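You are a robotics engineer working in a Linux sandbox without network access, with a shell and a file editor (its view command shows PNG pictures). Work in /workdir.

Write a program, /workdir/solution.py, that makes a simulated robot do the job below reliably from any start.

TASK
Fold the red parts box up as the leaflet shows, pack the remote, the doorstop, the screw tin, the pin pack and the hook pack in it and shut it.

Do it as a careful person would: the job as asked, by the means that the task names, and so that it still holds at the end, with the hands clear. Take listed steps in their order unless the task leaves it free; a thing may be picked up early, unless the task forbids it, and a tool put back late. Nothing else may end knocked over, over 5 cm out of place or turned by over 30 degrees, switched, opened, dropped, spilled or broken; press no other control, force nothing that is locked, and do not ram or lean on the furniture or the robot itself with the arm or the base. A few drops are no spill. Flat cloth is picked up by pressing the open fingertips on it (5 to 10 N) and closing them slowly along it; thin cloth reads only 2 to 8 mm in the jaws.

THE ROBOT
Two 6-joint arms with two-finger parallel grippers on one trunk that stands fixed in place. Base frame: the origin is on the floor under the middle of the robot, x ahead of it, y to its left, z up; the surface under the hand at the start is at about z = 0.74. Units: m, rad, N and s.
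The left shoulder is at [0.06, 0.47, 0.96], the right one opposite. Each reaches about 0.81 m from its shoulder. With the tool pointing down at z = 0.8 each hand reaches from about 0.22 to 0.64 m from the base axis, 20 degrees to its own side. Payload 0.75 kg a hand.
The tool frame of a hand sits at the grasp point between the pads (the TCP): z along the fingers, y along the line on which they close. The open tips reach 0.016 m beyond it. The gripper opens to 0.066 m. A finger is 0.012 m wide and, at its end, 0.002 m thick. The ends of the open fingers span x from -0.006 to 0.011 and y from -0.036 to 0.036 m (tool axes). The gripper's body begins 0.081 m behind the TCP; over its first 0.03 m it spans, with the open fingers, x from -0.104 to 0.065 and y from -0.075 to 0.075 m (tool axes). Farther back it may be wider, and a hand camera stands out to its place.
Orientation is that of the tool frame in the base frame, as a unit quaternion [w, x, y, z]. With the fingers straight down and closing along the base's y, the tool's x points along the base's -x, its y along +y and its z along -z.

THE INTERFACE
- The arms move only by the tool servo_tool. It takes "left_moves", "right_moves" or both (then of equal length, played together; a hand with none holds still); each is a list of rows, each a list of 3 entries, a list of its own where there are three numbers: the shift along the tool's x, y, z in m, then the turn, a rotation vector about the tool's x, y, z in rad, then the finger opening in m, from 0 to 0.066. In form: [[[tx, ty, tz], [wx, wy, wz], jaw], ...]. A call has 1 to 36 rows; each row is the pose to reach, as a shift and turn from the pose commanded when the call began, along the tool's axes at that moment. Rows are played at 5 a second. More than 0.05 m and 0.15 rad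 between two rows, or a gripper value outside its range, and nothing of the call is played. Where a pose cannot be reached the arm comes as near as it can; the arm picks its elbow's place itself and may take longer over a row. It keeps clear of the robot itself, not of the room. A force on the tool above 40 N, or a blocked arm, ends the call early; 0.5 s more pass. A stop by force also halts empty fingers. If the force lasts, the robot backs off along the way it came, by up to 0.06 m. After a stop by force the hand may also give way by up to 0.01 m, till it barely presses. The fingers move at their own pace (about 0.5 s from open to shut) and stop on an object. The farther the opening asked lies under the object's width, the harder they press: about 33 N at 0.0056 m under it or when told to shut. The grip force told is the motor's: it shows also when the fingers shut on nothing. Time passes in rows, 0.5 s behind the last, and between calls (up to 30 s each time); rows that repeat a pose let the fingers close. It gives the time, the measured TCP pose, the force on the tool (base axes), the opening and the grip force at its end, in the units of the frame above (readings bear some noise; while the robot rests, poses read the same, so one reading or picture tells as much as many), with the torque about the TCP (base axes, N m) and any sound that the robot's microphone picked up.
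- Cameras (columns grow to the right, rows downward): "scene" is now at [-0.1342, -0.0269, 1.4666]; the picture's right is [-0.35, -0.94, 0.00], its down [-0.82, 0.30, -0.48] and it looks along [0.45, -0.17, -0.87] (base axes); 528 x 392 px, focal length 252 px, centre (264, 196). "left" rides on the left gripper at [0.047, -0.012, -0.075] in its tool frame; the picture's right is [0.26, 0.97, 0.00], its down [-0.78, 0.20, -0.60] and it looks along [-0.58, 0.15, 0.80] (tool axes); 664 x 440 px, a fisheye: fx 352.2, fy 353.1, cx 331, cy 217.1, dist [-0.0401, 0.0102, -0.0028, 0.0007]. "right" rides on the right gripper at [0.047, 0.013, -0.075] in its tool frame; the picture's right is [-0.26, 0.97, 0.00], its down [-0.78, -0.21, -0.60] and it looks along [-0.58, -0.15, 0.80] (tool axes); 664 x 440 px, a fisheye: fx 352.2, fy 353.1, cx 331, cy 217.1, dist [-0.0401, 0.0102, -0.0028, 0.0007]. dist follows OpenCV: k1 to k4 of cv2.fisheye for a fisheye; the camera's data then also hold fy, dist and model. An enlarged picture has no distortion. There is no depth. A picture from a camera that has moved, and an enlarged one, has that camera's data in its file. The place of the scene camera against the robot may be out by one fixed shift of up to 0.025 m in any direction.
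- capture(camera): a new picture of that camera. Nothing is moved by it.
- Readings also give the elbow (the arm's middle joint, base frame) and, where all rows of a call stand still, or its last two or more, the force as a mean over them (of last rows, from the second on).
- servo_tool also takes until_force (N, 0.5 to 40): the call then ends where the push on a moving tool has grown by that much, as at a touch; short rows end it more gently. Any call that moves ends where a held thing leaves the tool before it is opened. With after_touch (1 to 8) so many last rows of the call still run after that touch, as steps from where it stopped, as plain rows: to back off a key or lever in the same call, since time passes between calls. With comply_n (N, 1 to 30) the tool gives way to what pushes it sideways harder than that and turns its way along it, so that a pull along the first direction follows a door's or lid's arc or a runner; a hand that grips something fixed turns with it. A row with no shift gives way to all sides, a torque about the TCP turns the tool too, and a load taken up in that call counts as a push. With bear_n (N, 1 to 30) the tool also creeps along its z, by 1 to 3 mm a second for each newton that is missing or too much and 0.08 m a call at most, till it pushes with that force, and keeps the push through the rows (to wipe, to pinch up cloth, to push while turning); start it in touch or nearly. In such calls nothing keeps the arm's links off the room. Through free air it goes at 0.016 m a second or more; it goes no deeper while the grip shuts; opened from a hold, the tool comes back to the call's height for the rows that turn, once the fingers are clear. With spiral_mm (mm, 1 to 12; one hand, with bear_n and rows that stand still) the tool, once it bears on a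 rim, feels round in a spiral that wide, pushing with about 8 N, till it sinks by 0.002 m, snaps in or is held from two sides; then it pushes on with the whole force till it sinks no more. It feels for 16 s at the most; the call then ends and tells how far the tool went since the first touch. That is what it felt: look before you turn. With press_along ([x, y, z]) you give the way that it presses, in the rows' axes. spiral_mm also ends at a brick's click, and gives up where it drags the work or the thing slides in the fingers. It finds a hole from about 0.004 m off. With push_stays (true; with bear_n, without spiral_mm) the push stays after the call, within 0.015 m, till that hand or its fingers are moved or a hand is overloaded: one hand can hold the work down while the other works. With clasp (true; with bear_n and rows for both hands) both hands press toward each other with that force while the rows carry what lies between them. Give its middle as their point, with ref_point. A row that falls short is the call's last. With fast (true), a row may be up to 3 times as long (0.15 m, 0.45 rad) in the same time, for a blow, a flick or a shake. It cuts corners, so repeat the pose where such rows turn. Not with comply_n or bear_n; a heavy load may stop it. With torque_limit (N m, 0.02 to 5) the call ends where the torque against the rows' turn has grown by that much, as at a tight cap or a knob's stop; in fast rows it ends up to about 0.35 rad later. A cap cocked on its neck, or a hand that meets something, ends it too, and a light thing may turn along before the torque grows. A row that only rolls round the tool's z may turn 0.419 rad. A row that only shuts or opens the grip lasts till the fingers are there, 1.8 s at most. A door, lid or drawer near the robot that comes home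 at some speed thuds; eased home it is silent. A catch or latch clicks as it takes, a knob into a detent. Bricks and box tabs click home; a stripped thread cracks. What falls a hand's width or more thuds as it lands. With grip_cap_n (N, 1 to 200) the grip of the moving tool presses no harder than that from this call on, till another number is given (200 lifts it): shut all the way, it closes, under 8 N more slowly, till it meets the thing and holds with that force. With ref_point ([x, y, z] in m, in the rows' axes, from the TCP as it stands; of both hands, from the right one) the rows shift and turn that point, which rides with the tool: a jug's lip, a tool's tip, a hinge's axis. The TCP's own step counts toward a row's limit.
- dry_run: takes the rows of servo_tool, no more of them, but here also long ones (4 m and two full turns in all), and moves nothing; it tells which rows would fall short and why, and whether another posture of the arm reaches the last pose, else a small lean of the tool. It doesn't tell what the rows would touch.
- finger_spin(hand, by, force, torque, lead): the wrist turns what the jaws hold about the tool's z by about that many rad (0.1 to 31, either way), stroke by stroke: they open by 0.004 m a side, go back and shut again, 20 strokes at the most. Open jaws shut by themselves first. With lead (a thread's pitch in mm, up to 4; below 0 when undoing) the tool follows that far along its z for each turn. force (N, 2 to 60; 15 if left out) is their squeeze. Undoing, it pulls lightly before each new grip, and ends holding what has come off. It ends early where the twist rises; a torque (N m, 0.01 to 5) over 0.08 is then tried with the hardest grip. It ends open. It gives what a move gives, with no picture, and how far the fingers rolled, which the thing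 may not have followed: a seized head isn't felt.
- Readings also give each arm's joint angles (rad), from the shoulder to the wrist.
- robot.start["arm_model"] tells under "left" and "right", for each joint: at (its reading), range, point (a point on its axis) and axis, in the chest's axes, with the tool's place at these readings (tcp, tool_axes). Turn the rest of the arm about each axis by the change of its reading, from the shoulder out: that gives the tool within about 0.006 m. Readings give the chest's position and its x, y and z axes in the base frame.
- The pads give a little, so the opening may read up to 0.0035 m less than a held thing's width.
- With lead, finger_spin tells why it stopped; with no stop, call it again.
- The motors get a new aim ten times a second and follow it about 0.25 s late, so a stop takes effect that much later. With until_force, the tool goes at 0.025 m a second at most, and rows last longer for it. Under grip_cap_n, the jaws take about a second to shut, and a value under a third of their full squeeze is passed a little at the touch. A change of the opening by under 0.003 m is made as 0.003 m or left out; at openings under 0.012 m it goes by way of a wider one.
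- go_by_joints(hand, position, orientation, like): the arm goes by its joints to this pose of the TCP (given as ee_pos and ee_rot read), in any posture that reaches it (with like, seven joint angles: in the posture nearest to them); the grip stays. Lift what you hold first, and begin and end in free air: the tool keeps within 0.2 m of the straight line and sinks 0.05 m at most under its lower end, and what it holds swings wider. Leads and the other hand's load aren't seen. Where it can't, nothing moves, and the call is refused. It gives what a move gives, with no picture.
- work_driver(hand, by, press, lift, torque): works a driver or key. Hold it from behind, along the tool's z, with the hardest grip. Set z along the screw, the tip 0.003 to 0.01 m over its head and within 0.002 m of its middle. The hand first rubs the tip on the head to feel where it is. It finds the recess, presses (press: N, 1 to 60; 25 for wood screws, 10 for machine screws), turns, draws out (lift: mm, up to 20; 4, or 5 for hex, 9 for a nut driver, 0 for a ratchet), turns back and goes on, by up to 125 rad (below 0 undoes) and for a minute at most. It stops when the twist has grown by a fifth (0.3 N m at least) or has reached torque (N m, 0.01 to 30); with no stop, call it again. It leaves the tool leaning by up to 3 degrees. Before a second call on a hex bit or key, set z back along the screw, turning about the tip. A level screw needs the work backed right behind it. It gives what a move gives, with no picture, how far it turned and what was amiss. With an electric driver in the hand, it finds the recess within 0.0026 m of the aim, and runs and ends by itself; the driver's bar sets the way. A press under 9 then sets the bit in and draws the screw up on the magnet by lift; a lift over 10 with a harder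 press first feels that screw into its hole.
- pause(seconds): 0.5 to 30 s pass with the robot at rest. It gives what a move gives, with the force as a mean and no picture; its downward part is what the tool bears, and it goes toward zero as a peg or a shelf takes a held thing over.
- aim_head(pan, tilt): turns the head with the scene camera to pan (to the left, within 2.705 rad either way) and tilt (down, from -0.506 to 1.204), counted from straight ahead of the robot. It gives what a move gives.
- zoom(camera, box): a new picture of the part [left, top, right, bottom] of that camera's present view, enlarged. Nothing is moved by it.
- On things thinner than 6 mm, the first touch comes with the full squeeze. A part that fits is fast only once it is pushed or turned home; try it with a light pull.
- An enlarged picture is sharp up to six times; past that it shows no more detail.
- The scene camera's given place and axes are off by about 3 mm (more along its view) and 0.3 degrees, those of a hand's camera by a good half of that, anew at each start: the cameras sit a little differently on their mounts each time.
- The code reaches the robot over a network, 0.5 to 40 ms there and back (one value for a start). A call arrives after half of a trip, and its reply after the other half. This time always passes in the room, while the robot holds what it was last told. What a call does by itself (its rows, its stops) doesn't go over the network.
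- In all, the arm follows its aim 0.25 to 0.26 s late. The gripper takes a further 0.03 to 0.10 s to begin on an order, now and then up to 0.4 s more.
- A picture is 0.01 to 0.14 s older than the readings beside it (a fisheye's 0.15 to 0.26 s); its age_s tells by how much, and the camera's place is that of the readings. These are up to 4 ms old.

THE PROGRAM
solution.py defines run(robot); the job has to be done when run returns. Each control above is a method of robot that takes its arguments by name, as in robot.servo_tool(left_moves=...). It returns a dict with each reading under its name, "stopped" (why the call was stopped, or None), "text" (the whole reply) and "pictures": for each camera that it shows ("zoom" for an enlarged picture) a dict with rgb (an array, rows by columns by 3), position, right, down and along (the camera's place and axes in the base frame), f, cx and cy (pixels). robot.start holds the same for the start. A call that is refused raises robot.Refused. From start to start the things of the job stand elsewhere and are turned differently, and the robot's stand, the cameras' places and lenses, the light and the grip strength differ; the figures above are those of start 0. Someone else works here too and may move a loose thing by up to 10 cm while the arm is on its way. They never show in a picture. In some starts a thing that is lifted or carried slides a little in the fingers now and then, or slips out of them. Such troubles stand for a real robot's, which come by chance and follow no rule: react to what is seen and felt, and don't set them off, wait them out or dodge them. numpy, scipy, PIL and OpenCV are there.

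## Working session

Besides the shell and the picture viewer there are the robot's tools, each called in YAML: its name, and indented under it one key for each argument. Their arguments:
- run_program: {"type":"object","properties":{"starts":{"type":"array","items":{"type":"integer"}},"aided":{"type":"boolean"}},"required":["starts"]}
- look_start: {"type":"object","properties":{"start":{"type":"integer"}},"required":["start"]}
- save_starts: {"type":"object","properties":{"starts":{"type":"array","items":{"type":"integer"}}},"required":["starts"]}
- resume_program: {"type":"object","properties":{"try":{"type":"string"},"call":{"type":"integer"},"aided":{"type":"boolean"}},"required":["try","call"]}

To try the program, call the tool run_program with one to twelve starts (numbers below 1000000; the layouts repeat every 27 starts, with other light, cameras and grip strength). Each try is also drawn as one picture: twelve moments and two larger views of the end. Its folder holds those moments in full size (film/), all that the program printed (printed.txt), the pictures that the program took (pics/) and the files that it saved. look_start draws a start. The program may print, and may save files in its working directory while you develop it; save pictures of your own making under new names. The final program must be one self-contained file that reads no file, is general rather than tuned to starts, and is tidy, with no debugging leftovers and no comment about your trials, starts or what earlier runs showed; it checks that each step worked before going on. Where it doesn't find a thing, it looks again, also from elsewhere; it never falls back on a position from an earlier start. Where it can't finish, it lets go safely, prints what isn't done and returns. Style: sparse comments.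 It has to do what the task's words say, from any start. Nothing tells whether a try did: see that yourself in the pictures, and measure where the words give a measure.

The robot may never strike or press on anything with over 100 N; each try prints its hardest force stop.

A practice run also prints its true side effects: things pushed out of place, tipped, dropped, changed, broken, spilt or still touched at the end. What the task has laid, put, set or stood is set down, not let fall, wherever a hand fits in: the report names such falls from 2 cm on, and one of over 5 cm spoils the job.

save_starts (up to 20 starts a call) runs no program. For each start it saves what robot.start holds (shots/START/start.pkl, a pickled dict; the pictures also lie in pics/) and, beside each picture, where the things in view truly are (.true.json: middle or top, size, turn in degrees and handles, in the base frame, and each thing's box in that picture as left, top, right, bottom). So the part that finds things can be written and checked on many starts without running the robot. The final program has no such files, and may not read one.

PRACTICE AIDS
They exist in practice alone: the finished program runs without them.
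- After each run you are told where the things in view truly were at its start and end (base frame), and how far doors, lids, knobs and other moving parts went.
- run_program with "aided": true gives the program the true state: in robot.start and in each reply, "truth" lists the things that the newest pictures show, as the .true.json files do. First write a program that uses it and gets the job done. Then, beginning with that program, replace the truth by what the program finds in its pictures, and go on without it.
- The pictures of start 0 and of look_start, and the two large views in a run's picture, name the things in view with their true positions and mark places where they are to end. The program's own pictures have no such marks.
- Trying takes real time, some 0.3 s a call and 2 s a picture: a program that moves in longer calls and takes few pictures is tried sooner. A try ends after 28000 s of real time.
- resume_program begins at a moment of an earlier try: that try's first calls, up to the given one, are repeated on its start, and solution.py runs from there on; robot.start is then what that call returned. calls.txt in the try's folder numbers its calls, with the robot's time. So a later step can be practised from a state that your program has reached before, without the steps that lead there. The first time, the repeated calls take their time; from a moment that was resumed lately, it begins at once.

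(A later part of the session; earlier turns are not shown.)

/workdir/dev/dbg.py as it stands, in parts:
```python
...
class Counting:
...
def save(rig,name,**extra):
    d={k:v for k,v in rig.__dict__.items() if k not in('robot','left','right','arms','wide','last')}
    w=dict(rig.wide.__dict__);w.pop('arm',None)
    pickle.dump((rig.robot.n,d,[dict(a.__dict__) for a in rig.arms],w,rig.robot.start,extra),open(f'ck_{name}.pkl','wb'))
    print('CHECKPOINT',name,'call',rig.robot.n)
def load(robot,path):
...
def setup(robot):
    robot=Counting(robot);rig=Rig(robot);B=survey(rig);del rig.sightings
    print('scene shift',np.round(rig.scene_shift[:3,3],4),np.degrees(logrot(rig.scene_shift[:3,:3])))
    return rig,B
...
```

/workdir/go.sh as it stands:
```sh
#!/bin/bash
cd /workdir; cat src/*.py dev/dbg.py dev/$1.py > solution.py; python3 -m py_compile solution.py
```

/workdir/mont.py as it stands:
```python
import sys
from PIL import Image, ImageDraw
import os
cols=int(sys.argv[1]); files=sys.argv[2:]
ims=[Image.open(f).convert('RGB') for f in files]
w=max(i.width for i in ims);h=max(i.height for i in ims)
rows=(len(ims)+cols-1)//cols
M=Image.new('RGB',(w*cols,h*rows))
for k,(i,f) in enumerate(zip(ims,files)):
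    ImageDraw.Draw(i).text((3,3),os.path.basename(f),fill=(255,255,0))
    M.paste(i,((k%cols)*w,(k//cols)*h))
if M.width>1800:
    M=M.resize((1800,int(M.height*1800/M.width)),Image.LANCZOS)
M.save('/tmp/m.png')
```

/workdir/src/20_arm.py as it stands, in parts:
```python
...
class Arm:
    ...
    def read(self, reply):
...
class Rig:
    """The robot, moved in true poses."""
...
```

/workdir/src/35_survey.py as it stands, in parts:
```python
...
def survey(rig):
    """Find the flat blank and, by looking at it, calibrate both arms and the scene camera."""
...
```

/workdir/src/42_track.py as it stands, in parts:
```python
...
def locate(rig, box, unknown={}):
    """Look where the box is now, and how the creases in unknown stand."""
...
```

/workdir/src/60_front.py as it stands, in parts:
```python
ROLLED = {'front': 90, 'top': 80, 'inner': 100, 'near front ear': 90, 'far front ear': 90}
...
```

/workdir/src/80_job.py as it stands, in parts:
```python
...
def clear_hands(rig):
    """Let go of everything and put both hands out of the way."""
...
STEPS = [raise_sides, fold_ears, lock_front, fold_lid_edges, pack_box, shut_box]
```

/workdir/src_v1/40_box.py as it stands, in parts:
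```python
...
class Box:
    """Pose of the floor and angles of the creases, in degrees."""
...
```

```bash
cd /workdir; cat src/70_lid.py src/80_job.py dev/dbg.py; ls dev runs | head -120; cat dev/e28.py
```

```text
def hold_box(rig, box):
    """The left hand takes the near wall and keeps the box down."""
    arm, M = rig.left, wall_grip(box, 'near', 0.035, 1, 0.022)
    p, across = apply(M, [0.003, 0, TIP]), box.B[:3, 0]
    for tilt in (15, 22, 29, 36, 43):
        grips = [tips_at(p, turn(across, -tilt) @ M[:3, :3] @ turn(EZ, spin)) for spin in (0, 180)]
        grip = min(grips, key=lambda G: G[:3, 0] @ box.B[:3, 1])
        q, ease = arm.posture([lifted(grip, 0.07), lifted(grip, -0.03)])
        if ease > 0.03:
            break
    arrive(rig, arm, box, lifted(grip, 0.07), q)
    rig.move(arm, [(lifted(grip, 0.035), 0.025), grip], grip_cap_n=200)
    rig.move(arm, [(grip, 0)] * 4 + [(grip, 0, pushing(grip, p, -15 * EZ))] * 2)


def on_panel(box, name, point, **angles):
    return apply(box.but(box.B, angles).frames()[name], point)


def raise_lid(rig, box):
    """Carry the lid up by its far wing, which may turn between the pads."""
    arm, across, angles = rig.right, box.B[:3, 0], np.linspace(box.angle['back'], 90, 16)
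    ways = [[tips_at(on_panel(box, 'far wing', [WING + 0.024, -0.24, CARD / 2], back=a),
                     turn(across, -0.55 * a) @ axes(-EZ, flip * across)) for a in angles] for flip in (1, -1)]
    way, q = easiest(arm, [(way, [lifted(way[0], 0.08)] + way[::3]) for way in ways])
    rig.travel(arm, lifted(way[0], 0.08), q)
    rig.move(arm, [(lifted(way[0], 0.03), 0.03), way[0]], grip_cap_n=200)
    rig.move(arm, [(way[0], 0)] * 5, grip_cap_n=15)
    rig.move(arm, way)
    rig.pause(5)
    rig.move(arm, [M for M, a in zip(way, angles) if a > 35][::-1])
    withdraw(rig, arm, 0.03)


def behind_lid(box, back, lid, depth=-0.003):
    """The open right fingertips on the lid's outside."""
    p = on_panel(box, 'lid', [0.01, -FLAP + np.interp(back + lid, [90, 150], [0.025, 0.05]), depth], back=back, lid=lid)
    return tips_at(p, turn(box.B[:3, 0], np.interp(back + lid, [90, 170], [50, 30])) @ axes(-EZ, box.B[:3, 0]))


def push_lid(rig, box, target, leave_at):
    """Push the lid from behind till its crease stands at target, wait, and go back with it."""
    arm, back, lid = rig.right, box.angle['back'], box.angle['lid']
    stages = [(a, lid) for a in np.linspace(back, 90, int((90 - back) / 9) + 1)]
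    stages += [(90, a) for a in np.linspace(lid, target, int((target - lid) / 7) + 2)[1:]]
    way, start = [behind_lid(box, *stage) for stage in stages], behind_lid(box, back, lid, -0.03)
    away = pose(box.B[:3, :3] @ [0, -0.04, 0]) @ start
    rig.travel(arm, lifted(away, 0.07), arm.posture([away] + way)[0])
    rig.move(arm, [(away, 0.05), start], grip_cap_n=200)
    rig.move(arm, way)
    show(rig, arm, 'pushed', box.B);look(rig, box.B, (0, 0, .06), .16)  # dbg
    rig.pause(4)
    rig.move(arm, [M for M, stage in zip(way, stages) if sum(stage) > leave_at][::-1])
    rig.move(arm, [lifted(arm.goal @ pose([0, 0, -0.04]), 0.03)])


def lower_lid(rig, box):
    """Crease the back wall and the lid, and fold them over till the flap meets the rim."""
    if box.angle['lid'] < 8:
        hold_box(rig, box)
        if box.angle['back'] < 20:
            raise_lid(rig, box)
            locate(rig, box, {'back': (0, 70)})
        if box.angle['back'] < 20:
            raise Stopped('the lid stays down')
        push_lid(rig, box, 28, 55)
        withdraw(rig, rig.left, 0.025)
        park(rig, rig.left)
    else:
        push_lid(rig, box, 84, 130)


def tuck_flap(rig, box):
    """The right hand backs the box while the left one bends the flap in and leads it down behind the front wall."""
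    left, right = rig.arms
    along, ahead, lid, flap = box.B[:3, 0], box.B[:3, 1], box.angle['lid'], box.angle['flap']
    backing = apply(box.B, [0, -FRONT - CARD / 2, 0.04])
    R = turn(along, 35) @ axes(-EZ, along)
    behind = pose(backing - R @ [0.009 if R[2, 0] > 0 else -0.001, 0, TIP], R)
    slant = turn(along, -55) @ axes(-EZ, ahead)

    def on_flap(lid, flap, force=0., off=0.):
        p = on_panel(box, 'flap', [0, -FLAP - 0.026, -0.002 - off], back=90, lid=lid, flap=flap)
        M = tips_at(p, slant)
        return M, 0.003, pushing(M, p, force * unit(backing + 0.012 * EZ - p))

    def bear(stages):
        rig.move_both([on_flap(*stage) for stage in stages],
                      [(behind, 0.05, pushing(behind, backing, stage[2] * ahead)) for stage in stages])

    def too_wide(stage):
        return (left.where() - on_flap(*stage)[0] - right.where() + behind)[:3, 3] @ ahead

    rig.travel(right, pose(0.08 * EZ - 0.05 * ahead) @ behind, right.posture([behind])[0])
    first = on_flap(min(lid, 62), flap, 0, 0.03)[0]
    arrive(rig, left, box, lifted(first @ pose([0, 0, -0.04]), 0.03), left.posture([first, on_flap(80, 110)[0]])[0])
    rig.move(right, [(pose(-0.025 * ahead) @ behind, 0.05), behind], step=0.008, grip_cap_n=200)
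    rig.settle(right)
    locate(rig, box, {'lid': (lid - 12, lid + 12)})
    box.angle['flap'], lid = flap, box.angle['lid']
    rig.move(left, [on_flap(lid, flap, 0, 0.02), on_flap(lid, flap, 0, 0.006)], grip_cap_n=200)
    rig.settle(left)
    rig.move(left, [on_flap(a, flap, 0) for a in np.linspace(lid, max(lid, 68), 6)], step=0.006)
    show(rig, left, 'on flap', box.B);look(rig, box.B, (0, 0, .06), .15)  # dbg
    lid, more, stage = max(lid, 68), 0, (max(lid, 68), flap, 0)
    for angle in [*np.linspace(flap, 110, 4)[1:], 110, 110]:
        next_stage = (lid, angle, np.clip(0.23 * (angle - flap) + more, 0, 22))
        bear([*np.linspace(stage, next_stage, 5)[1:], next_stage])
        stage, more = next_stage, more + 550 * too_wide(next_stage)
        print('   tuck', np.round(stage, 1), round(too_wide(stage) * 1000, 1));show(rig, left, '', box.B);show(rig, right, '', box.B);look(rig, box.B, (0, 0, .06), .15)  # dbg
    down = (79, *stage[1:])
    bear([*np.linspace(stage, down, 8)[1:], down, down])
    show(rig, left, 'down', box.B);look(rig, box.B, (0, 0, .06), .15)  # dbg
    bear(np.linspace((*down, 0), (79, 90, 0, 0.015), 6)[1:])
    look(rig, box.B, (0, 0, .06), .15)  # dbg
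    top = apply(box.B, [0, 0.05, 0.056])
    M = tips_at(top, turn(along, -35) @ axes(-EZ, ahead))
    rig.move(left, [lifted(on_flap(79, 90, 0, 0.02)[0], 0.06), lifted(M, 0.05)])
    rig.move(left, [lifted(M, 0.004), (M, 0.003, pushing(M, top, -8 * EZ))] + [(M, 0.003, pushing(M, top, -14 * EZ))] * 8, step=0.006)
    show(rig, left, 'home', box.B);look(rig, box.B, (0, 0, .06), .15)  # dbg
    rig.move(left, [M, lifted(M, 0.02), lifted(M, 0.12)], step=0.012)
    rig.move(right, [pose(-0.03 * ahead) @ behind, pose(0.08 * EZ - 0.06 * ahead) @ behind])


# Where the box is kept: while it lies flat, while its front is pressed home, and after that.
FLAT_HOME, PRESS_HOME, HOME = flat_pose(0.385, -0.255, 0), flat_pose(0.39, -0.16, 0), flat_pose(0.39, -0.18, 0)
NEAR_WING_HOME = flat_pose(0.40, -0.18, 0.1)


def clear_hands(rig):
    """Let go of everything and put both hands out of the way."""
    for step in (lambda arm: arm.where()[2, 3] < TABLE + 0.11 and withdraw(rig, arm, min(arm.width + 0.012, OPEN)),
                 lambda arm: park(rig, arm), lambda arm: park(rig, arm)):
        for arm in rig.arms:
            with contextlib.suppress(Stopped):
                step(arm)


def repeat(rig, box, what, done, action, unknown={}, tries=8):
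    """Try an action till a look at the box shows that it has worked."""
    for attempt in range(tries):
        if done():
            return
        print('STEP', what, attempt, 't=%.0f' % rig.clock)  # dbg
        try:
            action(attempt)
            locate(rig, box, unknown)
        except Stopped as why:
            print('   stopped:', why)  # dbg
            clear_hands(rig)
            locate(rig, box, unknown)
    if not done():
        raise Failed(what)


def keep_at(rig, box, B, within=0.02):
    def there():
        turned = abs(wrap(yaw_of(box.B) - yaw_of(B))) if max(box.angle['near'], box.angle['far']) > 45 else 0
        return norm(box.B[:3, 3] - B[:3, 3]) < within and turned < 4 * within
    repeat(rig, box, 'the box is not in place', there, lambda _: shift_box(rig, box, B), tries=4)


def raise_panel(rig, box, name, B, enough, first, final, within=0.02):
    targets = itertools.count(final, 5)

    def action(attempt):
        if max(box.angle['near'], box.angle['far']) > 45 or not can_pry(rig, box, name):
            keep_at(rig, box, B, within)
        half_way = box.angle[name] > 45 or first == final
        pry(rig, box, name, next(targets) if half_way and first != final else first, 4 * half_way, (-2.5, -2, -3)[attempt % 3])
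    repeat(rig, box, f'the {name} is not up', lambda: box.angle[name] >= enough, action, {name: (0, 112)}, 12)


def can_pry(rig, box, name):
    C = box.crease(name)
    return C[0, 3] > 0.275 and any(rig.right.posture([stand(C, 0.01, lean, 0.05, 0, flip) for lean in (-5, 20, 40)])[1] > 0.05
                                   for flip in (1, -1))


def raise_sides(rig, box):
    for name in ('near', 'far') if can_pry(rig, box, 'near') or not can_pry(rig, box, 'far') else ('far', 'near'):
        raise_panel(rig, box, name, FLAT_HOME, 77, 115, 138)


def fold_ears(rig, box):
    keep_at(rig, box, FLAT_HOME, 0.015)
    held = None
    for name, target, x in (('near back ear', 160, -0.07), ('far back ear', 160, -0.07), ('far front ear', 150, -0.07),
                            ('near front ear', 150, 0.07)):
        def action(attempt):
            nonlocal held
            if held != x or rig.left.goal[2, 3] > TABLE + 0.05:
                clear_hands(rig)
                keep_at(rig, box, FLAT_HOME)
                hold_down(rig, box, x)
                held = x
            fold_ear(rig, box, name, min(target + 6 * attempt, 168))
        repeat(rig, box, f'the {name} is not in', lambda: box.angle[name] > 78, action, {name: (-6, 116)}, 5)
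    clear_hands(rig)


def lock_front(rig, box):
    raise_panel(rig, box, 'inner', FLAT_HOME, 84, 125, 170)
    raise_panel(rig, box, 'front', FLAT_HOME, 33, 80, 80)
    save(rig, 'front', box=box.__dict__)  # dbg
    roll_front(rig, box)
    clicks = press_home(rig, box, PRESS_HOME)
    locate(rig, box, {'front': (20, 94)})
    if clicks < 2 or box.angle['front'] < 80:
        raise Failed('the front wall is not locked')
    box.angle.update(ROLLED)
    box.fixed |= set(ROLLED)


def fold_lid_edges(rig, box):
    raise_panel(rig, box, 'flap', HOME, 52, 118, 118)
    raise_panel(rig, box, 'far wing', HOME, 83, 115, 150)
    raise_panel(rig, box, 'near wing', NEAR_WING_HOME, 83, 115, 150, 0.012)
    box.fixed |= {'flap', 'far wing', 'near wing'}


def pack_box(rig, box):
    keep_at(rig, box, HOME, 0.015)
    missing = pack(rig, box)
    if missing:
        raise Failed('not found: ' + ', '.join(missing))


def shut_box(rig, box):
    keep_at(rig, box, HOME, 0.015)
    swing = {'back': (0, 92), 'lid': (0, 94)}
    repeat(rig, box, 'the lid is not over', lambda: box.angle['lid'] > 40, lambda _: lower_lid(rig, box), swing, 6)
    save(rig, 'over', box=box.__dict__)  # dbg

    def action(_):
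        tuck_flap(rig, box)
        clear_hands(rig)
        rig.pause(5)
    repeat(rig, box, 'the lid is not shut', lambda: box.angle['lid'] > 85, action, {'lid': (30, 94)}, 5)


STEPS = [raise_sides, fold_ears, lock_front, fold_lid_edges, pack_box, shut_box]


import pickle, json, os
np.set_printoptions(precision=4, suppress=True, linewidth=200)
def show(rig,arm,tag='',B=None):
    M=arm.where();G=arm.goal;p=apply(M,EZ*TIP);g=apply(G,EZ*TIP)
    if B is not None: p=apply(inv(B),p);g=apply(inv(B),g)
    s=[k+': '+str(v) for k,v in rig.reply.items() if 'sound' in k or 'heard' in k]
    print(f"{tag:8s} t={rig.clock:.0f} {arm.name[0]} tip",np.round(p*1000,1),'off',np.round((p-g)*1000,1),'rot',np.round(np.degrees(logrot(M[:3,:3]@G[:3,:3].T)),1),'F',arm.force,'w',arm.width,arm.squeeze,*s)
def truth(r,B=None):
    o=[]
    for t in r.get('truth',[]):
        if t['name']=='red parts box': o.append(f"box {t['centre']} yaw {t['yaw']} tilt {t['tilt']}")
        elif 'now' in t and 'red parts' in t['name']: o.append(f"{t['name'][14:]}={t['now']:.0f}") if abs(t['now'])>.4 else 0
    print('   TRUTH','; '.join(o))
class Counting:
    def __init__(s,robot,n=0): s._r=robot;s.n=n;s.start=robot.start;s.Refused=robot.Refused
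    def __getattr__(s,k):
        if k.startswith('_'): raise AttributeError(k)
        f=getattr(s._r,k)
        def g(**kw):
            s.n+=1;r=f(**kw)
            if k in('servo_tool','go_by_joints'):
                h=kw.get('hand') or ('left' if 'left_moves' in kw else 'right');w,x,y,z=r[h+'_ee_rot'];Rm=Rotation.from_quat([x,y,z,w]).as_matrix()
                open('trace.txt','a').write(f"{s.n} t={r['clock']:.0f} {k[:5]} {h[0]} n={len(kw.get(h+'_moves',[]))} p={np.round(np.array(r[h+'_ee_pos'])*1000)} z={np.round(Rm[:,2],2)} w={r[h+'_grip_width']} {r[h+'_finger_force']} F={r[h+'_ft_force']} | {tstr(r)}\n")
            if r.get('stopped'): print('STOP',s.n,k,r['stopped'])
            for l in r.get('text','').split('\n'):
                if k in('servo_tool','go_by_joints','pause') and not l.startswith(('clock','left_','right_','chest','head pan','right joints allow','left joints allow','stops so far','stopped in')): print('NOTE',s.n,l,[x for x in r if not x.startswith(('clock','left','right','chest','head','text','truth','pictures','stopped'))])
            return r
        return g
def _enc(o):
    if isinstance(o,Arm): return ('ARM',dict(o.__dict__))
    return o
def save(rig,name,**extra):
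    d={k:v for k,v in rig.__dict__.items() if k not in('robot','left','right','arms','wide','last')}
    w=dict(rig.wide.__dict__);w.pop('arm',None)
    pickle.dump((rig.robot.n,d,[dict(a.__dict__) for a in rig.arms],w,rig.robot.start,extra),open(f'ck_{name}.pkl','wb'))
    print('CHECKPOINT',name,'call',rig.robot.n)
def load(robot,path):
    n,d,arms,w,start,extra=pickle.load(open(path,'rb'))
    robot=Counting(robot,n);robot.start=start
    rig=Rig.__new__(Rig);rig.clicks=0;rig.__dict__.update(d);rig.robot=robot;rig.arms=[]
    for a in arms:
        A=Arm.__new__(Arm);A.push=NO_PUSH;A.__dict__.update(a);rig.arms.append(A)
    rig.left,rig.right=rig.arms
    rig.wide=View.__new__(View);rig.wide.__dict__.update(w)
    return rig,extra
def look(rig,B,c=(0,0,0),r=0.13):
    z=rig.zoom(apply(B,np.array(c)+np.array([[r,r,0],[-r,-r,0],[r,-r,0],[-r,r,0]])));print('      ',tstr(rig.last));return z
def setup(robot):
    robot=Counting(robot);rig=Rig(robot);B=survey(rig);del rig.sightings
    print('scene shift',np.round(rig.scene_shift[:3,3],4),np.degrees(logrot(rig.scene_shift[:3,:3])))
    return rig,B
def tipat(p,R,y=0): return pose(np.asarray(p)-R@[0.0025,y,TIP],R)
def peek(rig,arm,side=-1,half=60):
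    """zoom of the hand camera on a fingertip"""
    v=rig.hand_view(arm) if not hasattr(arm,'tipuv') else None
    if v is not None: arm.mount0=v.mount;arm.tipuv=(v.f,v.c,v.k)
    V=View.__new__(View);V.f,V.c,V.k=arm.tipuv;V.M=arm.mount0
    uv=V.project(np.array([.0025,side*(arm.width/2+.0015),TIP]))
    r=rig.robot.zoom(camera=arm.name,box=[int(uv[0]-half*1.5),int(uv[1]-half),int(uv[0]+half*1.5),int(uv[1]+half)]);truth(r)
TN={'right side':'near','left side':'far','front wall':'front','wall top':'top','inner wall':'inner','back wall':'back','lid':'lid','lid flap':'flap','right lid wing':'near wing','left lid wing':'far wing'}
for a,b in(('right','near'),('left','far')):
    for e_ in('front','back'): TN[f'{a} {e_} ear']=f'{b} {e_} ear'
def angs(r): return {TN[t['name'][14:]]:t['now'] for t in r.get('truth',[]) if 'now' in t and t['name'][14:] in TN}
QUIET=[]
def tstr(r):
    b=[f"{t['centre']} {t['yaw']-180 if t['yaw']>0 else t['yaw']+180:.0f}/{t['tilt']}" for t in r.get('truth',[]) if t['name']=='red parts box']
    return ' '.join(b)+' '+' '.join(f"{''.join(w[0] for w in k.split()) if ' ' in k else k}={v:.0f}" for k,v in sorted(angs(r).items()) if abs(v)>.5 and k not in QUIET)
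def S(rig,arm,C,tag,flip=1):
    p=apply(inv(C)@arm.where(),[.0025,-flip*(arm.width+GAP)/2,TIP]);d=np.degrees(logrot(arm.where()[:3,:3]@arm.goal[:3,:3].T))@C[:3,:3]
    print(f"{tag:22s} anchor",np.round(p*1000,1),'rot',np.round(d,1),'Fz',arm.force[2],'w',arm.width,arm.squeeze,'|',tstr(rig.reply))
def true_box(rig,box,lid=False):
    look_at=apply(box.B,[[.16,.2,0],[-.16,-.37,0],[.16,-.37,0],[-.16,.2,0]])
    if lid: rig.zoom(apply(box.B,[[.14,-.2,0],[-.14,-.37,0],[.14,-.37,0],[-.14,-.2,0]]));box.angle.update(angs(rig.last))
    rig.zoom(look_at);r=rig.last;box.angle.update(angs(r))
    P=[];Q=[]
    for t in r['truth']:
        n=TN.get(t['name'][14:])
        if t['name']=='red parts box': P.append([0,0]);Q.append(t['centre'][:2]);yaw=np.radians(t['yaw']-180)
        elif n in('near','far','front','back'): P.append(PANELS[n][1][:2]);Q.append(t['pivot'][:2])
    P,Q=np.array(P),np.array(Q)
    if len(P)>2:
        a,b=P-P.mean(0),Q-Q.mean(0);yaw=np.arctan2((a[:,0]*b[:,1]-a[:,1]*b[:,0]).sum(),(a*b).sum())
    c=Q.mean(0)-rotvec([0,0,yaw])[:2,:2]@P.mean(0)
    T=flat_pose(*c,yaw)
    if not hasattr(rig,'true_off'): rig.true_off=box.B@inv(T)
    box.B=rig.true_off@T;return box
def astr(box): return f"{np.round(box.B[:2,3],3)} {np.degrees(yaw_of(box.B)):.1f} "+' '.join(f"{k}={v:.0f}" for k,v in box.angle.items() if abs(v)>.5 and k not in QUIET)
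def truth_of(rig,name):
    for t in rig.reply.get('truth',[]):
        if t['name']==name: print('   TRUE',name,t['centre'],t['yaw'],t['tilt'])
dev:
all_truth.pkl
base.py
cal.pkl
dbg.py
e1.py
e10.py
e11.py
e12.py
e13.py
e14.py
e15.py
e16.py
e17.py
e18.py
e19.py
e2.py
e20.py
e21.py
e22.py
e23.py
e24.py
e25.py
e26.py
e27.py
e28.py
e3.py
e4.py
e5.py
e6.py
e7.py
e8.py
e9.py
fit1.py
kin.py
lay.py
layouts.py
poses.pkl

runs:
002_start4
003_start9
004_start9
005_start18
005_start4
005_start9
006_start4
007_start4
008_start4
009_start4
010_start4
011_start4
012_start4
013_start4
014_start4
015_start4
016_start4
017_start4
018_start4
019_start4
020_start4
021_start4
022_start4
023_start4
024_start4
025_start4
026_start4
027_start4
028_start4
029_start4
030_start4
031_start4
032_start4
033_start4
034_start4
035_start4
036_start4
037_start4
038_start4
039_start4
040_start4
041_start4
042_start4
043_start4
044_start4
045_start4
046_start4
047_start4
048_start4
049_start4
050_start4
051_start4
052_start4
053_start4
054_start4
055_start4
056_start4
057_start0
057_start10
057_start12
057_start13
057_start15
057_start18
057_start19
057_start2
057_start6
057_start7
def run(robot):
    rig=Rig(robot);L,R=rig.arms
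    for a in rig.arms: park(rig,a)
    w=rig.aim_head(np.array([0.42,-0.12,TABLE]));B,s=search_blank(w)
    whole=rig.zoom(apply(B,EDGE),10);T={t['name']:t for t in rig.last['truth']}
    area=rig.zoom([[x,y,TABLE] for x in(.22,.78) for y in(-.16,.42)]);T.update({t['name']:t for t in rig.last['truth']})
    out=dict(wide=w,whole=whole,area=area,B=B,truth=T,close={},hand={})
    for n in('remote','doorstop','screw tin','pin pack','hook pack','top hub'):
        if n not in T: print('missing',n);continue
        out['close'][n]=rig.zoom([T[n]['centre']])
    for n in('screw tin','hook pack','doorstop'):
        if n not in T: continue
        p=np.array(T[n]['centre'])+[0,0,.12]
        for tilt in(0,15,25,35,45):
            M=tips_at(p,leaning(L,p,tilt));q,e=L.posture([M])
            if e>0: break
        if e<=0: continue
        rig.travel(L,M,q);rig.move(L,[L.goal]);v=rig.hand_view(L);v.arm=None;out['hand'][n]=v
    def slim(v): return {k:x for k,x in v.__dict__.items() if k in('rgb','M','f','c','k','given')}
    for k in('wide','whole','area'): out[k]=slim(out[k])
    for k in('close','hand'): out[k]={n:slim(v) for n,v in out[k].items()}
    pickle.dump(out,open('data.pkl','wb'))
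```

```bash
cd /workdir; python3 - <<'E'
import re
s=open('src/80_job.py').read()
s=s[:s.index('STEPS = [')]+'''STEPS = {'fold the sides up': raise_sides, 'fold the ears in': fold_ears, 'lock the front wall': lock_front,
         'fold the wings and the flap': fold_lid_edges, 'pack the things': pack_box, 'shut the lid': shut_box}


def run(robot):
    robot = Counting(robot)  # dbg
    rig, to_do = Rig(robot), list(STEPS)
    try:
        box = survey(rig)
        save(rig, 'survey', box=box.__dict__)  # dbg
        for what, step in STEPS.items():
            step(rig, box)
            to_do.remove(what)
            save(rig, step.__name__, box=box.__dict__)  # dbg
    except Failed as why:
        print(f'Given up: {why}. Not done: {", ".join(to_do)}.')
    clear_hands(rig)
'''
open('src/80_job.py','w').write(s)
d=open('dev/dbg.py').read()
a=d.index('def setup(robot):');b=d.index('def tipat')
d=d[:a]+'''def resume(robot,path):
    rig,ex=load(robot,'/workdir/runs/'+path);box=Box(None);box.__dict__.update(ex['box']);return rig,box
def go_on(rig,box,*steps):
    try:
        for step in steps:
            step(rig,box);save(rig,step.__name__,box=box.__dict__)
    except Failed as why: print('GIVEN UP',why)
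    clear_hands(rig)
'''+d[b:]
open('dev/dbg.py','w').write(d)
E
cat > dev/e29.py <<'E'
def run(robot):
    rig,ex=load(robot,'/workdir/runs/053_start4/ck_locked.pkl');print(ex.keys())
    box=Box(ex['B']);box.angle.update({'near':89,'far':89,'near back ear':90,'far back ear':90,**ROLLED});box.fixed|=set(ROLLED)
    clear_hands(rig);locate(rig,box)
    go_on(rig,box,fold_lid_edges,pack_box,shut_box)
E
echo "" > dev/full.py
./go.sh e29; ls runs/053_start4; tail -5 runs/053_start4/printed.txt; cat last.sh
```

```text
calls.txt
ck_farwing.pkl
ck_flap.pkl
ck_locked.pkl
ck_raised.pkl
ck_wings.pkl
film
film.png
pics
printed.txt
solution.py
trace.txt
    rig.move(arm, [(way[-1], 0.05, pushing(way[-1], p, -f * EZ))] * 4)
    ~~~~~~~~^^^^^^^^^^^^^^^^^^^^^^^^^^^^^^^^^^^^^^^^^^^^^^^^^^^^^^^^^^
  File "solution.py", line 388, in move
    raise Stopped(why)
<run_path>.Stopped: stopped in row 3 (right hand): the force on the tool passed its limit at 47 N (the readings are from after the stop); the commanded pose is now the measured one
#!/bin/bash
# last.sh cols n : print log of last run and montage of its last n pictures
cd /workdir; d=$(ls -td runs/* | head -1); echo $d; [ -n "$3" ] && tail -n $3 $d/printed.txt
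python3 mont.py $1 $(ls $d/pics/*.png | sort -V | tail -n $2)
```

resume_program:
  try: "053_start4"
  call: 351
  aided: true

```text
start 4: the program ran to its end; ended at 1226 s after 403 calls; force stops 1, the hardest at 40 N; side effects: none; picture: runs/058_start4/film.png
truly, at the start (base frame, m): red parts box middle [0.404, -0.175, 0.741], turned 174.0 degrees; remote middle [0.368, 0.081, 0.749], turned 91.0 degrees; red parts box inside top [0.404, -0.177, 0.743], turned 174.0 degrees; doorstop middle [0.33, 0.168, 0.751], turned -145.0 degrees; screw tin middle [0.478, 0.163, 0.75], turned -118.0 degrees; pin pack middle [0.584, 0.048, 0.75], turned 72.0 degrees; hook pack middle [0.697, 0.181, 0.75], turned 92.0 degrees; red parts box right side middle [0.277, -0.162, 0.741], turned to 0.0 degrees (shut 90.0, open 0.0); red parts box right front ear middle [0.289, -0.045, 0.741], turned to -0.0 degrees (shut 90.0, open 0.0); red parts box front wall middle [0.416, -0.057, 0.741], turned to -0.0 degrees (shut 90.0, open 0.0); red parts box right back ear middle [0.265, -0.279, 0.741], turned to 0.0 degrees (shut 90.0, open 0.0); red parts box back wall middle [0.393, -0.293, 0.741], turned to -0.0 degrees (shut 90.0, open 0.0); red parts box wall top middle [0.419, -0.027, 0.741], turned to -0.0 degrees (shut 90.0, open 0.0); red parts box inner wall middle [0.422, 0.002, 0.741], turned to -0.0 degrees (shut 90.0, open 0.0); red parts box left side middle [0.532, -0.188, 0.741], turned to 0.0 degrees (shut 90.0, open 0.0); red parts box left front ear middle [0.544, -0.071, 0.741], turned to -0.0 degrees (shut 90.0, open 0.0)
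truly, at the end (base frame, m): red parts box middle [0.398, -0.176, 0.741], turned 180.0 degrees; remote middle [0.454, -0.178, 0.752], turned 1.0 degrees; red parts box inside top [0.398, -0.178, 0.743], turned 180.0 degrees; doorstop middle [0.399, -0.156, 0.754], turned 89.0 degrees; screw tin middle [0.402, -0.23, 0.753], turned 136.0 degrees; pin pack middle [0.345, -0.142, 0.753], turned 0.0 degrees; hook pack middle [0.343, -0.212, 0.753], turned 0.0 degrees; tension knob middle [0.33, 0.43, 0.752], turned 90.0 degrees; top hub middle [0.33, 0.34, 0.756], turned 90.0 degrees; red parts box lid flap middle [0.397, -0.504, 0.761], turned to 61.8 degrees (shut 90.0, open 0.0); worn brake middle [0.33, 0.525, 0.756], turned 90.0 degrees; red parts box right lid wing middle [0.301, -0.411, 0.762], turned to 92.4 degrees (shut 90.0, open 0.0); new brake middle [0.44, 0.34, 0.756], turned 90.0 degrees; film dispenser stand middle [0.455, 0.475, 0.817], turned -90.0 degrees; red parts box lid middle [0.397, -0.407, 0.741], turned to -0.0 degrees (shut 90.0, open 0.0); red parts box left lid wing middle [0.493, -0.411, 0.762], turned to 92.4 degrees (shut 90.0, open 0.0)
truly, parts that move: red parts box right side turns from 90 (shut) to 0 (open) degrees: 0 at the start, 0 to 88.8 on the way, 88.6 at the end; red parts box right front ear turns from 90 (shut) to 0 (open) degrees: -0 at the start, -0 to 89.7 on the way, 89.7 at the end; red parts box front wall turns from 90 (shut) to 0 (open) degrees: -0 at the start, -0 to 90.5 on the way, 89.6 at the end; red parts box right back ear turns from 90 (shut) to 0 (open) degrees: 0 at the start, 0 to 89.8 on the way, 89.6 at the end; red parts box back wall turns from 90 (shut) to 0 (open) degrees: -0 at the start, -0.8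 to 0.5 on the way, 0 at the end; red parts box wall top turns from 90 (shut) to 0 (open) degrees: -0 at the start, -0 to 80.7 on the way, 78.7 at the end; red parts box inner wall turns from 90 (shut) to 0 (open) degrees: -0 at the start, -0 to 119.9 on the way, 100.3 at the end; red parts box left side turns from 90 (shut) to 0 (open) degrees: 0 at the start, 0 to 88.8 on the way, 88.6 at the end
r=88 near wing=90 near front ear=90 near back ear=91 far=89 far wing=92 far front ear=90 far back ear=90 | T [0.399, -0.176, 0.741] 0/0 fw=92 flap=62 nw=92
   found remote 0.94 (array([ 0.452, -0.179,  0.743]), 91)
   found doorstop 0.95 (array([ 0.396, -0.157,  0.743]), 88)
   found screw tin 1.0 (array([ 0.395, -0.23 ,  0.743]), -6)
   found pin pack 0.65 (array([ 0.354, -0.143,  0.743]), 90)
   found hook pack 0.99 (array([0.693, 0.181, 0.74 ]), 2)
   relay cost 2.0 jaw 0.066
PLAN hook pack left
   hand sees hook pack 0.93 [-2.5  0.   0. ] -0.8 z [ 0.62  0.03 -0.79]
down     t=1175 l tip [694.9 180.1 749.2] off [-0.7 -0.6  0.7] rot [ 0.1 -0.  -0.1] F [-10.7   7.1   4.4] w 0.0661 0.0
grip     t=1179 l tip [696.3 179.4 749.4] off [ 0.6 -1.4  0.9] rot [-0.1 -0.4 -0.2] F [-5.5  3.4  2. ] w 0.0417 6.7
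set      t=1190 l tip [329.    4.5 750.2] off [ 2.  -0.7  2.7] rot [-0.4 -0.1  0. ] F [-6.3  7.3  5. ] w 0.0417 7.0
   TRUE hook pack [0.337, 0.009, 0.751] -33.0 0
   locate 0.95 [ 0.395 -0.177] -0.3 front=90 top=80 inner=100 flap=62 near=88 near wing=90 near front ear=90 near back ear=91 far=89 far wing=92 far front ear=90 far back ear=90 | T [0.399, -0.176, 0.741] 0/0 fw=92 flap=62 nw=92
   found remote 0.93 (array([ 0.452, -0.179,  0.743]), 91)
   found doorstop 0.96 (array([ 0.396, -0.157,  0.743]), 88)
   found screw tin 1.0 (array([ 0.395, -0.23 ,  0.743]), -6)
   found pin pack 0.65 (array([ 0.354, -0.143,  0.743]), 90)
   found hook pack 0.95 (array([0.331, 0.008, 0.743]), 58)
PLAN hook pack right
   hand sees hook pack 1.0 [ 0. -1.  0.] 0.0 z [ 0.  0. -1.]
down     t=1205 r tip [333.8  11.  747.7] off [0.6 0.1 0.7] rot [ 0.4 -0.2  0.1] F [1.4 2.  3.1] w 0.0661 0.1
grip     t=1209 r tip [333.2   9.8 743.7] off [ 0.  -1.1 -3.3] rot [0.1 0.2 0.2] F [-0.7 -2.7  0.8] w 0.0417 7.3
set      t=1218 r tip [ 338.2 -211.9  745.9] off [-1.5  1.  -0.1] rot [0.1 0.2 0.3] F [2.4 0.8 7.1] w 0.0417 7.5
   TRUE hook pack [0.344, -0.212, 0.753] 0.0 0
   locate 0.96 [ 0.393 -0.178] -0.4 front=90 top=80 inner=100 flap=62 near=88 near wing=90 near front ear=90 near back ear=91 far=89 far wing=92 far front ear=90 far back ear=90 | T [0.398, -0.176, 0.741] 0/0 fw=92 flap=62 nw=92
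   found remote 0.91 (array([ 0.451, -0.179,  0.743]), 91)
   found doorstop 0.96 (array([ 0.395, -0.157,  0.743]), 88)
   found screw tin 1.0 (array([ 0.396, -0.231,  0.743]), -6)
   found pin pack 0.65 (array([ 0.352, -0.143,  0.743]), 90)
   found hook pack 0.58 None
GIVEN UP not found: hook pack
```

```bash
cd /workdir; cut -c1-260 runs/058_start4/printed.txt | grep -v "found\|locate" | head -90; ./last.sh 3 6
```

```text
dict_keys(['B'])
STEP the flap is not up 0 t=662
flip -1 0
touch                  anchor [ -0.3 -18.4   1.1] rot [ 0.1 -0.1  0.6] Fz 21.9 w 0.0655 0.0 | [0.394, -0.16, 0.742] 0/0 fbe=89 nbe=90
pinch -2.5 0 0.0602    anchor [ -0.4 -18.4   0.8] rot [ 0.2 -0.1  0.6] Fz 22.5 w 0.0613 12.0 | [0.394, -0.16, 0.742] 0/0 fbe=89 nbe=90
want 54/36/0.0547      anchor [ -0.5 -12.8   1.1] rot [-0.6 -0.1 -0.3] Fz 23.9 w 0.049 6.4 | [0.394, -0.158, 0.742] 0/0 far=89 fbe=89 flap=45 near=89 nbe=90
pinch -1.0 22 0.0571   anchor [ -0.  -20.1   1. ] rot [-0.1  0.   0.8] Fz 23.9 w 0.0504 7.3 | [0.394, -0.151, 0.742] 0/0 fbe=89 flap=18 nbe=90
want 77/36/0.0448      anchor [ -0.3 -16.8   1.3] rot [-0.   0.2 -0.2] Fz 24.0 w 0.0426 6.7 | [0.394, -0.15, 0.742] 0/0 far=89 fbe=89 flap=60 near=89 nbe=90
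pinch -1.0 30 0.0539   anchor [ -0.1 -20.9   0.9] rot [-0.1 -0.1  0.7] Fz 24.3 w 0.0431 5.7 | [0.392, -0.146, 0.742] 0/0 fbe=89 flap=28 nbe=90
want 118/40/0.0182     anchor [ -0.5 -20.    0.9] rot [-0.7 -0.1  0.2] Fz 24.1 w 0.0146 0.1 | [0.392, -0.146, 0.742] 0/0 far=89 fbe=89 flap=109 near=89 nbe=90
left                   anchor [ -0.8 -18.2 120.9] rot [0.1 0.1 0.2] Fz -5.3 w 0.0498 0.1 | [0.392, -0.143, 0.742] 0/0 fbe=89 flap=62 nbe=90
STEP the far wing is not up 0 t=701
STEP the box is not in place 0 t=701
flip -1 -0.35
touch                  anchor [ -1.  -15.4   1.3] rot [ 0.3 -0.1 -0.4] Fz 24.1 w 0.0661 0.1 | [0.395, -0.179, 0.742] 1/0 far=89 fbe=89 flap=62 near=89 nbe=90
pinch -2.5 0 0.0602    anchor [ -1.3 -15.7   1.4] rot [ 0.5 -0.1 -0.4] Fz 16.7 w 0.0594 12.3 | [0.395, -0.179, 0.742] 1/0 far=89 fbe=89 fw=1 flap=62 near=89 nbe=90
want 52/36/0.0527      anchor [ -1.8 -16.2   1.6] rot [-0.5  1.5 -0.8] Fz 22.9 w 0.0484 8.6 | [0.391, -0.177, 0.742] -1/0 far=89 fbe=89 fw=44 flap=62 near=89 nbe=90
pinch -1.0 21 0.0556   anchor [ -2.4 -17.    1.3] rot [-0.6 -0.1  0. ] Fz 21.1 w 0.0487 7.1 | [0.39, -0.177, 0.742] -1/0 far=89 fbe=89 fw=18 flap=62 near=89 nbe=90
want 73/36/0.0454      anchor [ -0.7 -14.9   2.2] rot [-0.6  0.5  0. ] Fz 18.9 w 0.0398 6.9 | [0.39, -0.176, 0.742] -1/0 far=89 fbe=89 fw=60 flap=62 near=89 nbe=90
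pinch -1.0 30 0.0519   anchor [ -1.3 -17.    1.2] rot [-0.7  0.   0.2] Fz 22.9 w 0.0428 2.4 | [0.389, -0.176, 0.742] -2/0 far=89 fbe=89 fw=27 flap=62 near=89 nbe=90
STOP 394 servo_tool stopped in row 24 (right hand): the held thing left the tool; the commanded pose is now the measured one
want 115/40/0.0187     anchor [ -0.  -18.8   1.8] rot [-0.9  0.7 -0.2] Fz 21.4 w 0.0162 0.1 | [0.388, -0.176, 0.742] -2/0 far=89 fbe=89 fw=104 flap=62 near=89 nbe=90
left                   anchor [ -2.4 -14.4 123.3] rot [ 0.3  0.2 -0.3] Fz -5.9 w 0.0479 0.1 | [0.388, -0.175, 0.742] -2/0 far=89 fbe=89 fw=57 flap=62 nbe=90
STEP the far wing is not up 1 t=752
flip -1 -0.35
touch                  anchor [  0.5 -37.    1.2] rot [-0.4  0.  -0.2] Fz 24.8 w 0.0658 0.1 | [0.388, -0.175, 0.742] -2/0 far=89 fbe=89 fw=57 flap=62 near=89 nbe=90
want 150/40/0.0153     anchor [  0.5 -36.1   1.6] rot [-0.6  0.5 -0.4] Fz 23.7 w 0.0129 0.1 | [0.388, -0.175, 0.742] -2/0 far=89 fbe=89 fw=159 flap=62 near=89 nbe=90
left                   anchor [ -0.9 -35.3 120.6] rot [-0.2 -0.1  0. ] Fz -5.5 w 0.0627 0.0 | [0.386, -0.175, 0.742] -2/0 far=89 fbe=89 fw=93 flap=62 near=89 nbe=90
STEP the near wing is not up 0 t=774
STEP the box is not in place 0 t=774
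flip 1 0
touch                  anchor [  0.  -14.4   0.9] rot [0.3 0.3 0.3] Fz 30.4 w 0.0652 0.0 | [0.405, -0.18, 0.742] 5/0 far=89 fbe=89 fw=93 flap=62 near=89 nbe=90
pinch -2.5 0 0.0602    anchor [ -0.  -14.    0.8] rot [0.5 0.3 0.2] Fz 25.4 w 0.0596 12.3 | [0.404, -0.18, 0.742] 5/0 far=89 fbe=89 fw=93 flap=62 near=89 nbe=90 nw=1
want 52/36/0.0527      anchor [-0.  -9.1  2. ] rot [ 0.9  0.  -0.1] Fz 22.8 w 0.0476 5.1 | [0.406, -0.179, 0.742] 6/0 far=89 fbe=89 fw=92 flap=62 near=89 nbe=90 nw=45
pinch -1.0 21 0.0557   anchor [  0.  -13.8   1.3] rot [-0.1  0.2  0. ] Fz 16.3 w 0.0468 6.9 | [0.411, -0.178, 0.742] 6/0 far=89 fbe=89 fw=92 flap=62 near=89 nbe=90 nw=20
want 74/36/0.0451      anchor [  0.3 -10.5   1.9] rot [0.4 0.1 0.2] Fz 20.1 w 0.04 7.5 | [0.411, -0.178, 0.742] 6/0 far=89 fbe=89 fw=92 flap=62 near=89 nbe=90 nw=60
pinch -1.0 30 0.0521   anchor [  0.1 -14.1   1.2] rot [-0.2  0.   0. ] Fz 18.0 w 0.0409 1.2 | [0.415, -0.177, 0.742] 6/0 far=89 fbe=89 fw=92 flap=62 near=89 nbe=90 nw=28
STOP 430 servo_tool stopped in row 15 (right hand): the force on the tool passed its limit at 40 N (the readings are from after the stop); the commanded pose is now the measured one
   pry stopped: stopped in row 15 (right hand): the force on the tool passed its limit at 40 N (the readings are from after the stop); the commanded pose is now the measured one
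left                   anchor [  0.4 -67.4 102. ] rot [-0.8  0.4 -0.1] Fz -6.8 w 0.0658 0.1 | [0.42, -0.175, 0.742] 8/0 far=89 fbe=89 fw=92 flap=62 near=89 nbe=90 nw=35
STEP the near wing is not up 1 t=818
STEP the box is not in place 0 t=818
flip 1 0
touch                  anchor [  1.5 -20.2   0.8] rot [ 0.3 -0.1  0.2] Fz 27.0 w 0.0652 0.1 | [0.406, -0.178, 0.742] 6/0 far=89 fbe=89 fw=92 flap=62 near=89 nbe=90 nw=35
pinch -1.0 34 0.0578   anchor [  1.9 -20.2   1.2] rot [ 0.2 -0.3  0.2] Fz 17.2 w 0.0501 3.7 | [0.406, -0.178, 0.742] 6/0 far=89 fbe=89 fw=92 flap=62 near=89 nbe=90 nw=46
want 115/40/0.0250     anchor [  1.9 -21.6   1.8] rot [-0.3 -0.3 -0.2] Fz 24.4 w 0.0207 0.0 | [0.406, -0.178, 0.742] 6/0 far=89 fbe=89 fw=92 flap=62 near=89 nbe=90 nw=121
left                   anchor [  2.9 -24.7 123. ] rot [-0.5  0.1  0.1] Fz -6.2 w 0.0563 0.0 | [0.411, -0.178, 0.742] 6/0 far=89 fbe=89 fw=92 flap=62 near=89 nbe=90 nw=64
STEP the near wing is not up 2 t=847
flip 1 0
touch                  anchor [  1.2 -44.3   1. ] rot [ 0.3 -0.2 -0.2] Fz 22.6 w 0.0652 0.0 | [0.414, -0.172, 0.742] 9/0 far=89 fbe=89 fw=92 flap=62 near=89 nbe=90 nw=49
want 150/37/0.0216     anchor [  1.8 -44.6   2. ] rot [-0.4 -0.4 -0.3] Fz 15.8 w 0.0193 0.0 | [0.416, -0.171, 0.742] 9/0 far=89 fbe=89 fw=92 flap=62 near=89 nbe=90 nw=128
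left                   anchor [  2.4 -46.6 122.2] rot [-0.4 -0.2  0.4] Fz -6.4 w 0.0655 0.0 | [0.42, -0.171, 0.742] 9/0 far=89 fbe=89 fw=92 flap=62 near=89 nbe=90 nw=73
STEP the near wing is not up 3 t=869
STEP the box is not in place 0 t=869
flip 1 0
touch                  anchor [ -0.6 -43.9   1. ] rot [0.2 0.3 0.2] Fz 19.6 w 0.0658 0.0 | [0.404, -0.176, 0.742] 7/0 far=89 fbe=89 fw=92 flap=62 near=89 nbe=90 nw=73
want 155/34/0.0197     anchor [ -0.1 -45.4   1.9] rot [-0.6  0.3 -0. ] Fz 16.8 w 0.0188 0.1 | [0.405, -0.176, 0.742] 7/0 far=89 fbe=89 fw=92 flap=62 near=89 nbe=90 nw=158
left                   anchor [  0.4 -48.6 123.2] rot [-0.4  0.3  0.2] Fz -6.2 w 0.065 0.2 | [0.408, -0.175, 0.742] 7/0 far=89 fbe=89 fw=92 flap=62 near=89 nbe=90 nw=92
CHECKPOINT fold_lid_edges call 483
STEP the box is not in place 0 t=903
   relay cost 0.4 jaw 0.064
PLAN remote left
   hand sees remote 0.84 [-2.  -0.5  0. ] 0.8 z [ 0.  0. -1.]
down     t=934 l tip [366.3  79.8 743.9] off [ 0.3 -0.8 -0.1] rot [-0.1 -0.   0.1] F [-0.3  0.1  4. ] w 0.0658 0.0
grip     t=938 l tip [365.9  80.  743.5] off [-0.1 -0.5 -0.5] rot [0.  0.1 0.1] F [-3.9  6.2  4.4] w 0.0398 7.2
set      t=945 l tip [332.4   7.4 743.2] off [-1.  -0.5  0.2] rot [-0.3  0.1 -0.1] F [-7.6 11.9  2.5] w 0.0398 7.5
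   TRUE remote [0.335, 0.009, 0.75] 58.0 0
PLAN remote right
   hand sees remote 0.82 [ 3.5 -3.   0. ] -0.8 z [ 0.  0. -1.]
down     t=960 r tip [327.6   7.9 747. ] off [-0.5  0.2 -0. ] rot [ 0.4  0.2 -0.1] F [0.3 2.3 3.3] w 0.0661 0.0
grip     t=964 r tip [327.2   5.6 743.5] off [-0.9 -2.1 -3.5] rot [-0.1  0.4 -0.2] F [-4.9 -9.2  1.5] w 0.0398 7.6
set      t=973 r tip [ 447.3 -178.4  746.1] off [-0.2 -0.4  0.1] rot [ 0.3  0.3 -0.5] F [2.1 1.1 8.3] w 0.0398 7.4
   TRUE remote [0.453, -0.178, 0.752] 0.0 0
   relay cost 0.4 jaw 0.06
PLAN doorstop left
   hand sees doorstop 0.83 [-2.  -1.5  0. ] 0.0 z [ 0.  0. -1.]
down     t=991 l tip [312.4 156.7 743.9] off [ 0.6 -1.3 -0.1] rot [-0.4 -0.2 -0.4] F [-0.2  0.   4.1] w 0.0616 0.0
grip     t=995 l tip [312.  157.2 743.3] off [ 0.2 -0.8 -0.7] rot [-0.4 -0.2 -0.4] F [0.5 0.9 2.8] w 0.035 7.3
set      t=1002 l tip [317.5   2.3 745.8] off [ 2.2 -1.4  2.8] rot [-0.5 -0.6  0.4] F [ 1.3 -1.9  3.8] w 0.035 7.2
   TRUE doorstop [0.339, 0.009, 0.754] -156.0 1
PLAN doorstop right
   hand sees doorstop 0.85 [ 2.  -0.5  0. ] -1.2 z [ 0.  0. -1.]
down     t=1018 r tip [319.5   2.4 746.9] off [-0.4 -0.  -0.1] rot [ 0.   0.3 -0.2] F [1.1 2.1 3.6] w 0.0616 0.1
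grip     t=1022 r tip [318.5   0.4 743.4] off [-1.4 -2.  -3.6] rot [-0.3  0.4 -0.1] F [-1.4 -3.2  1.6] w 0.035 7.5
set      t=1033 r tip [ 395.  -139.4  746.4] off [-0.4 -0.2  0.4] rot [ 0.4  0.1 -0.7] F [2.2 1.7 8.6] w 0.035 7.4
   TRUE doorstop [0.401, -0.156, 0.754] 89.0 0
   relay cost 0.6 jaw 0.066
PLAN screw tin left
   hand sees screw tin 1.0 [1.  0.5 0. ] -9.5 z [ 0.  0. -1.]
down     t=1059 l tip [475.9 163.6 743.2] off [-1.1  1.  -0.8] rot [-0.   0.1  0.1] F [-0.8  1.1  3. ] w 0.0661 0.1
runs/058_start4
```

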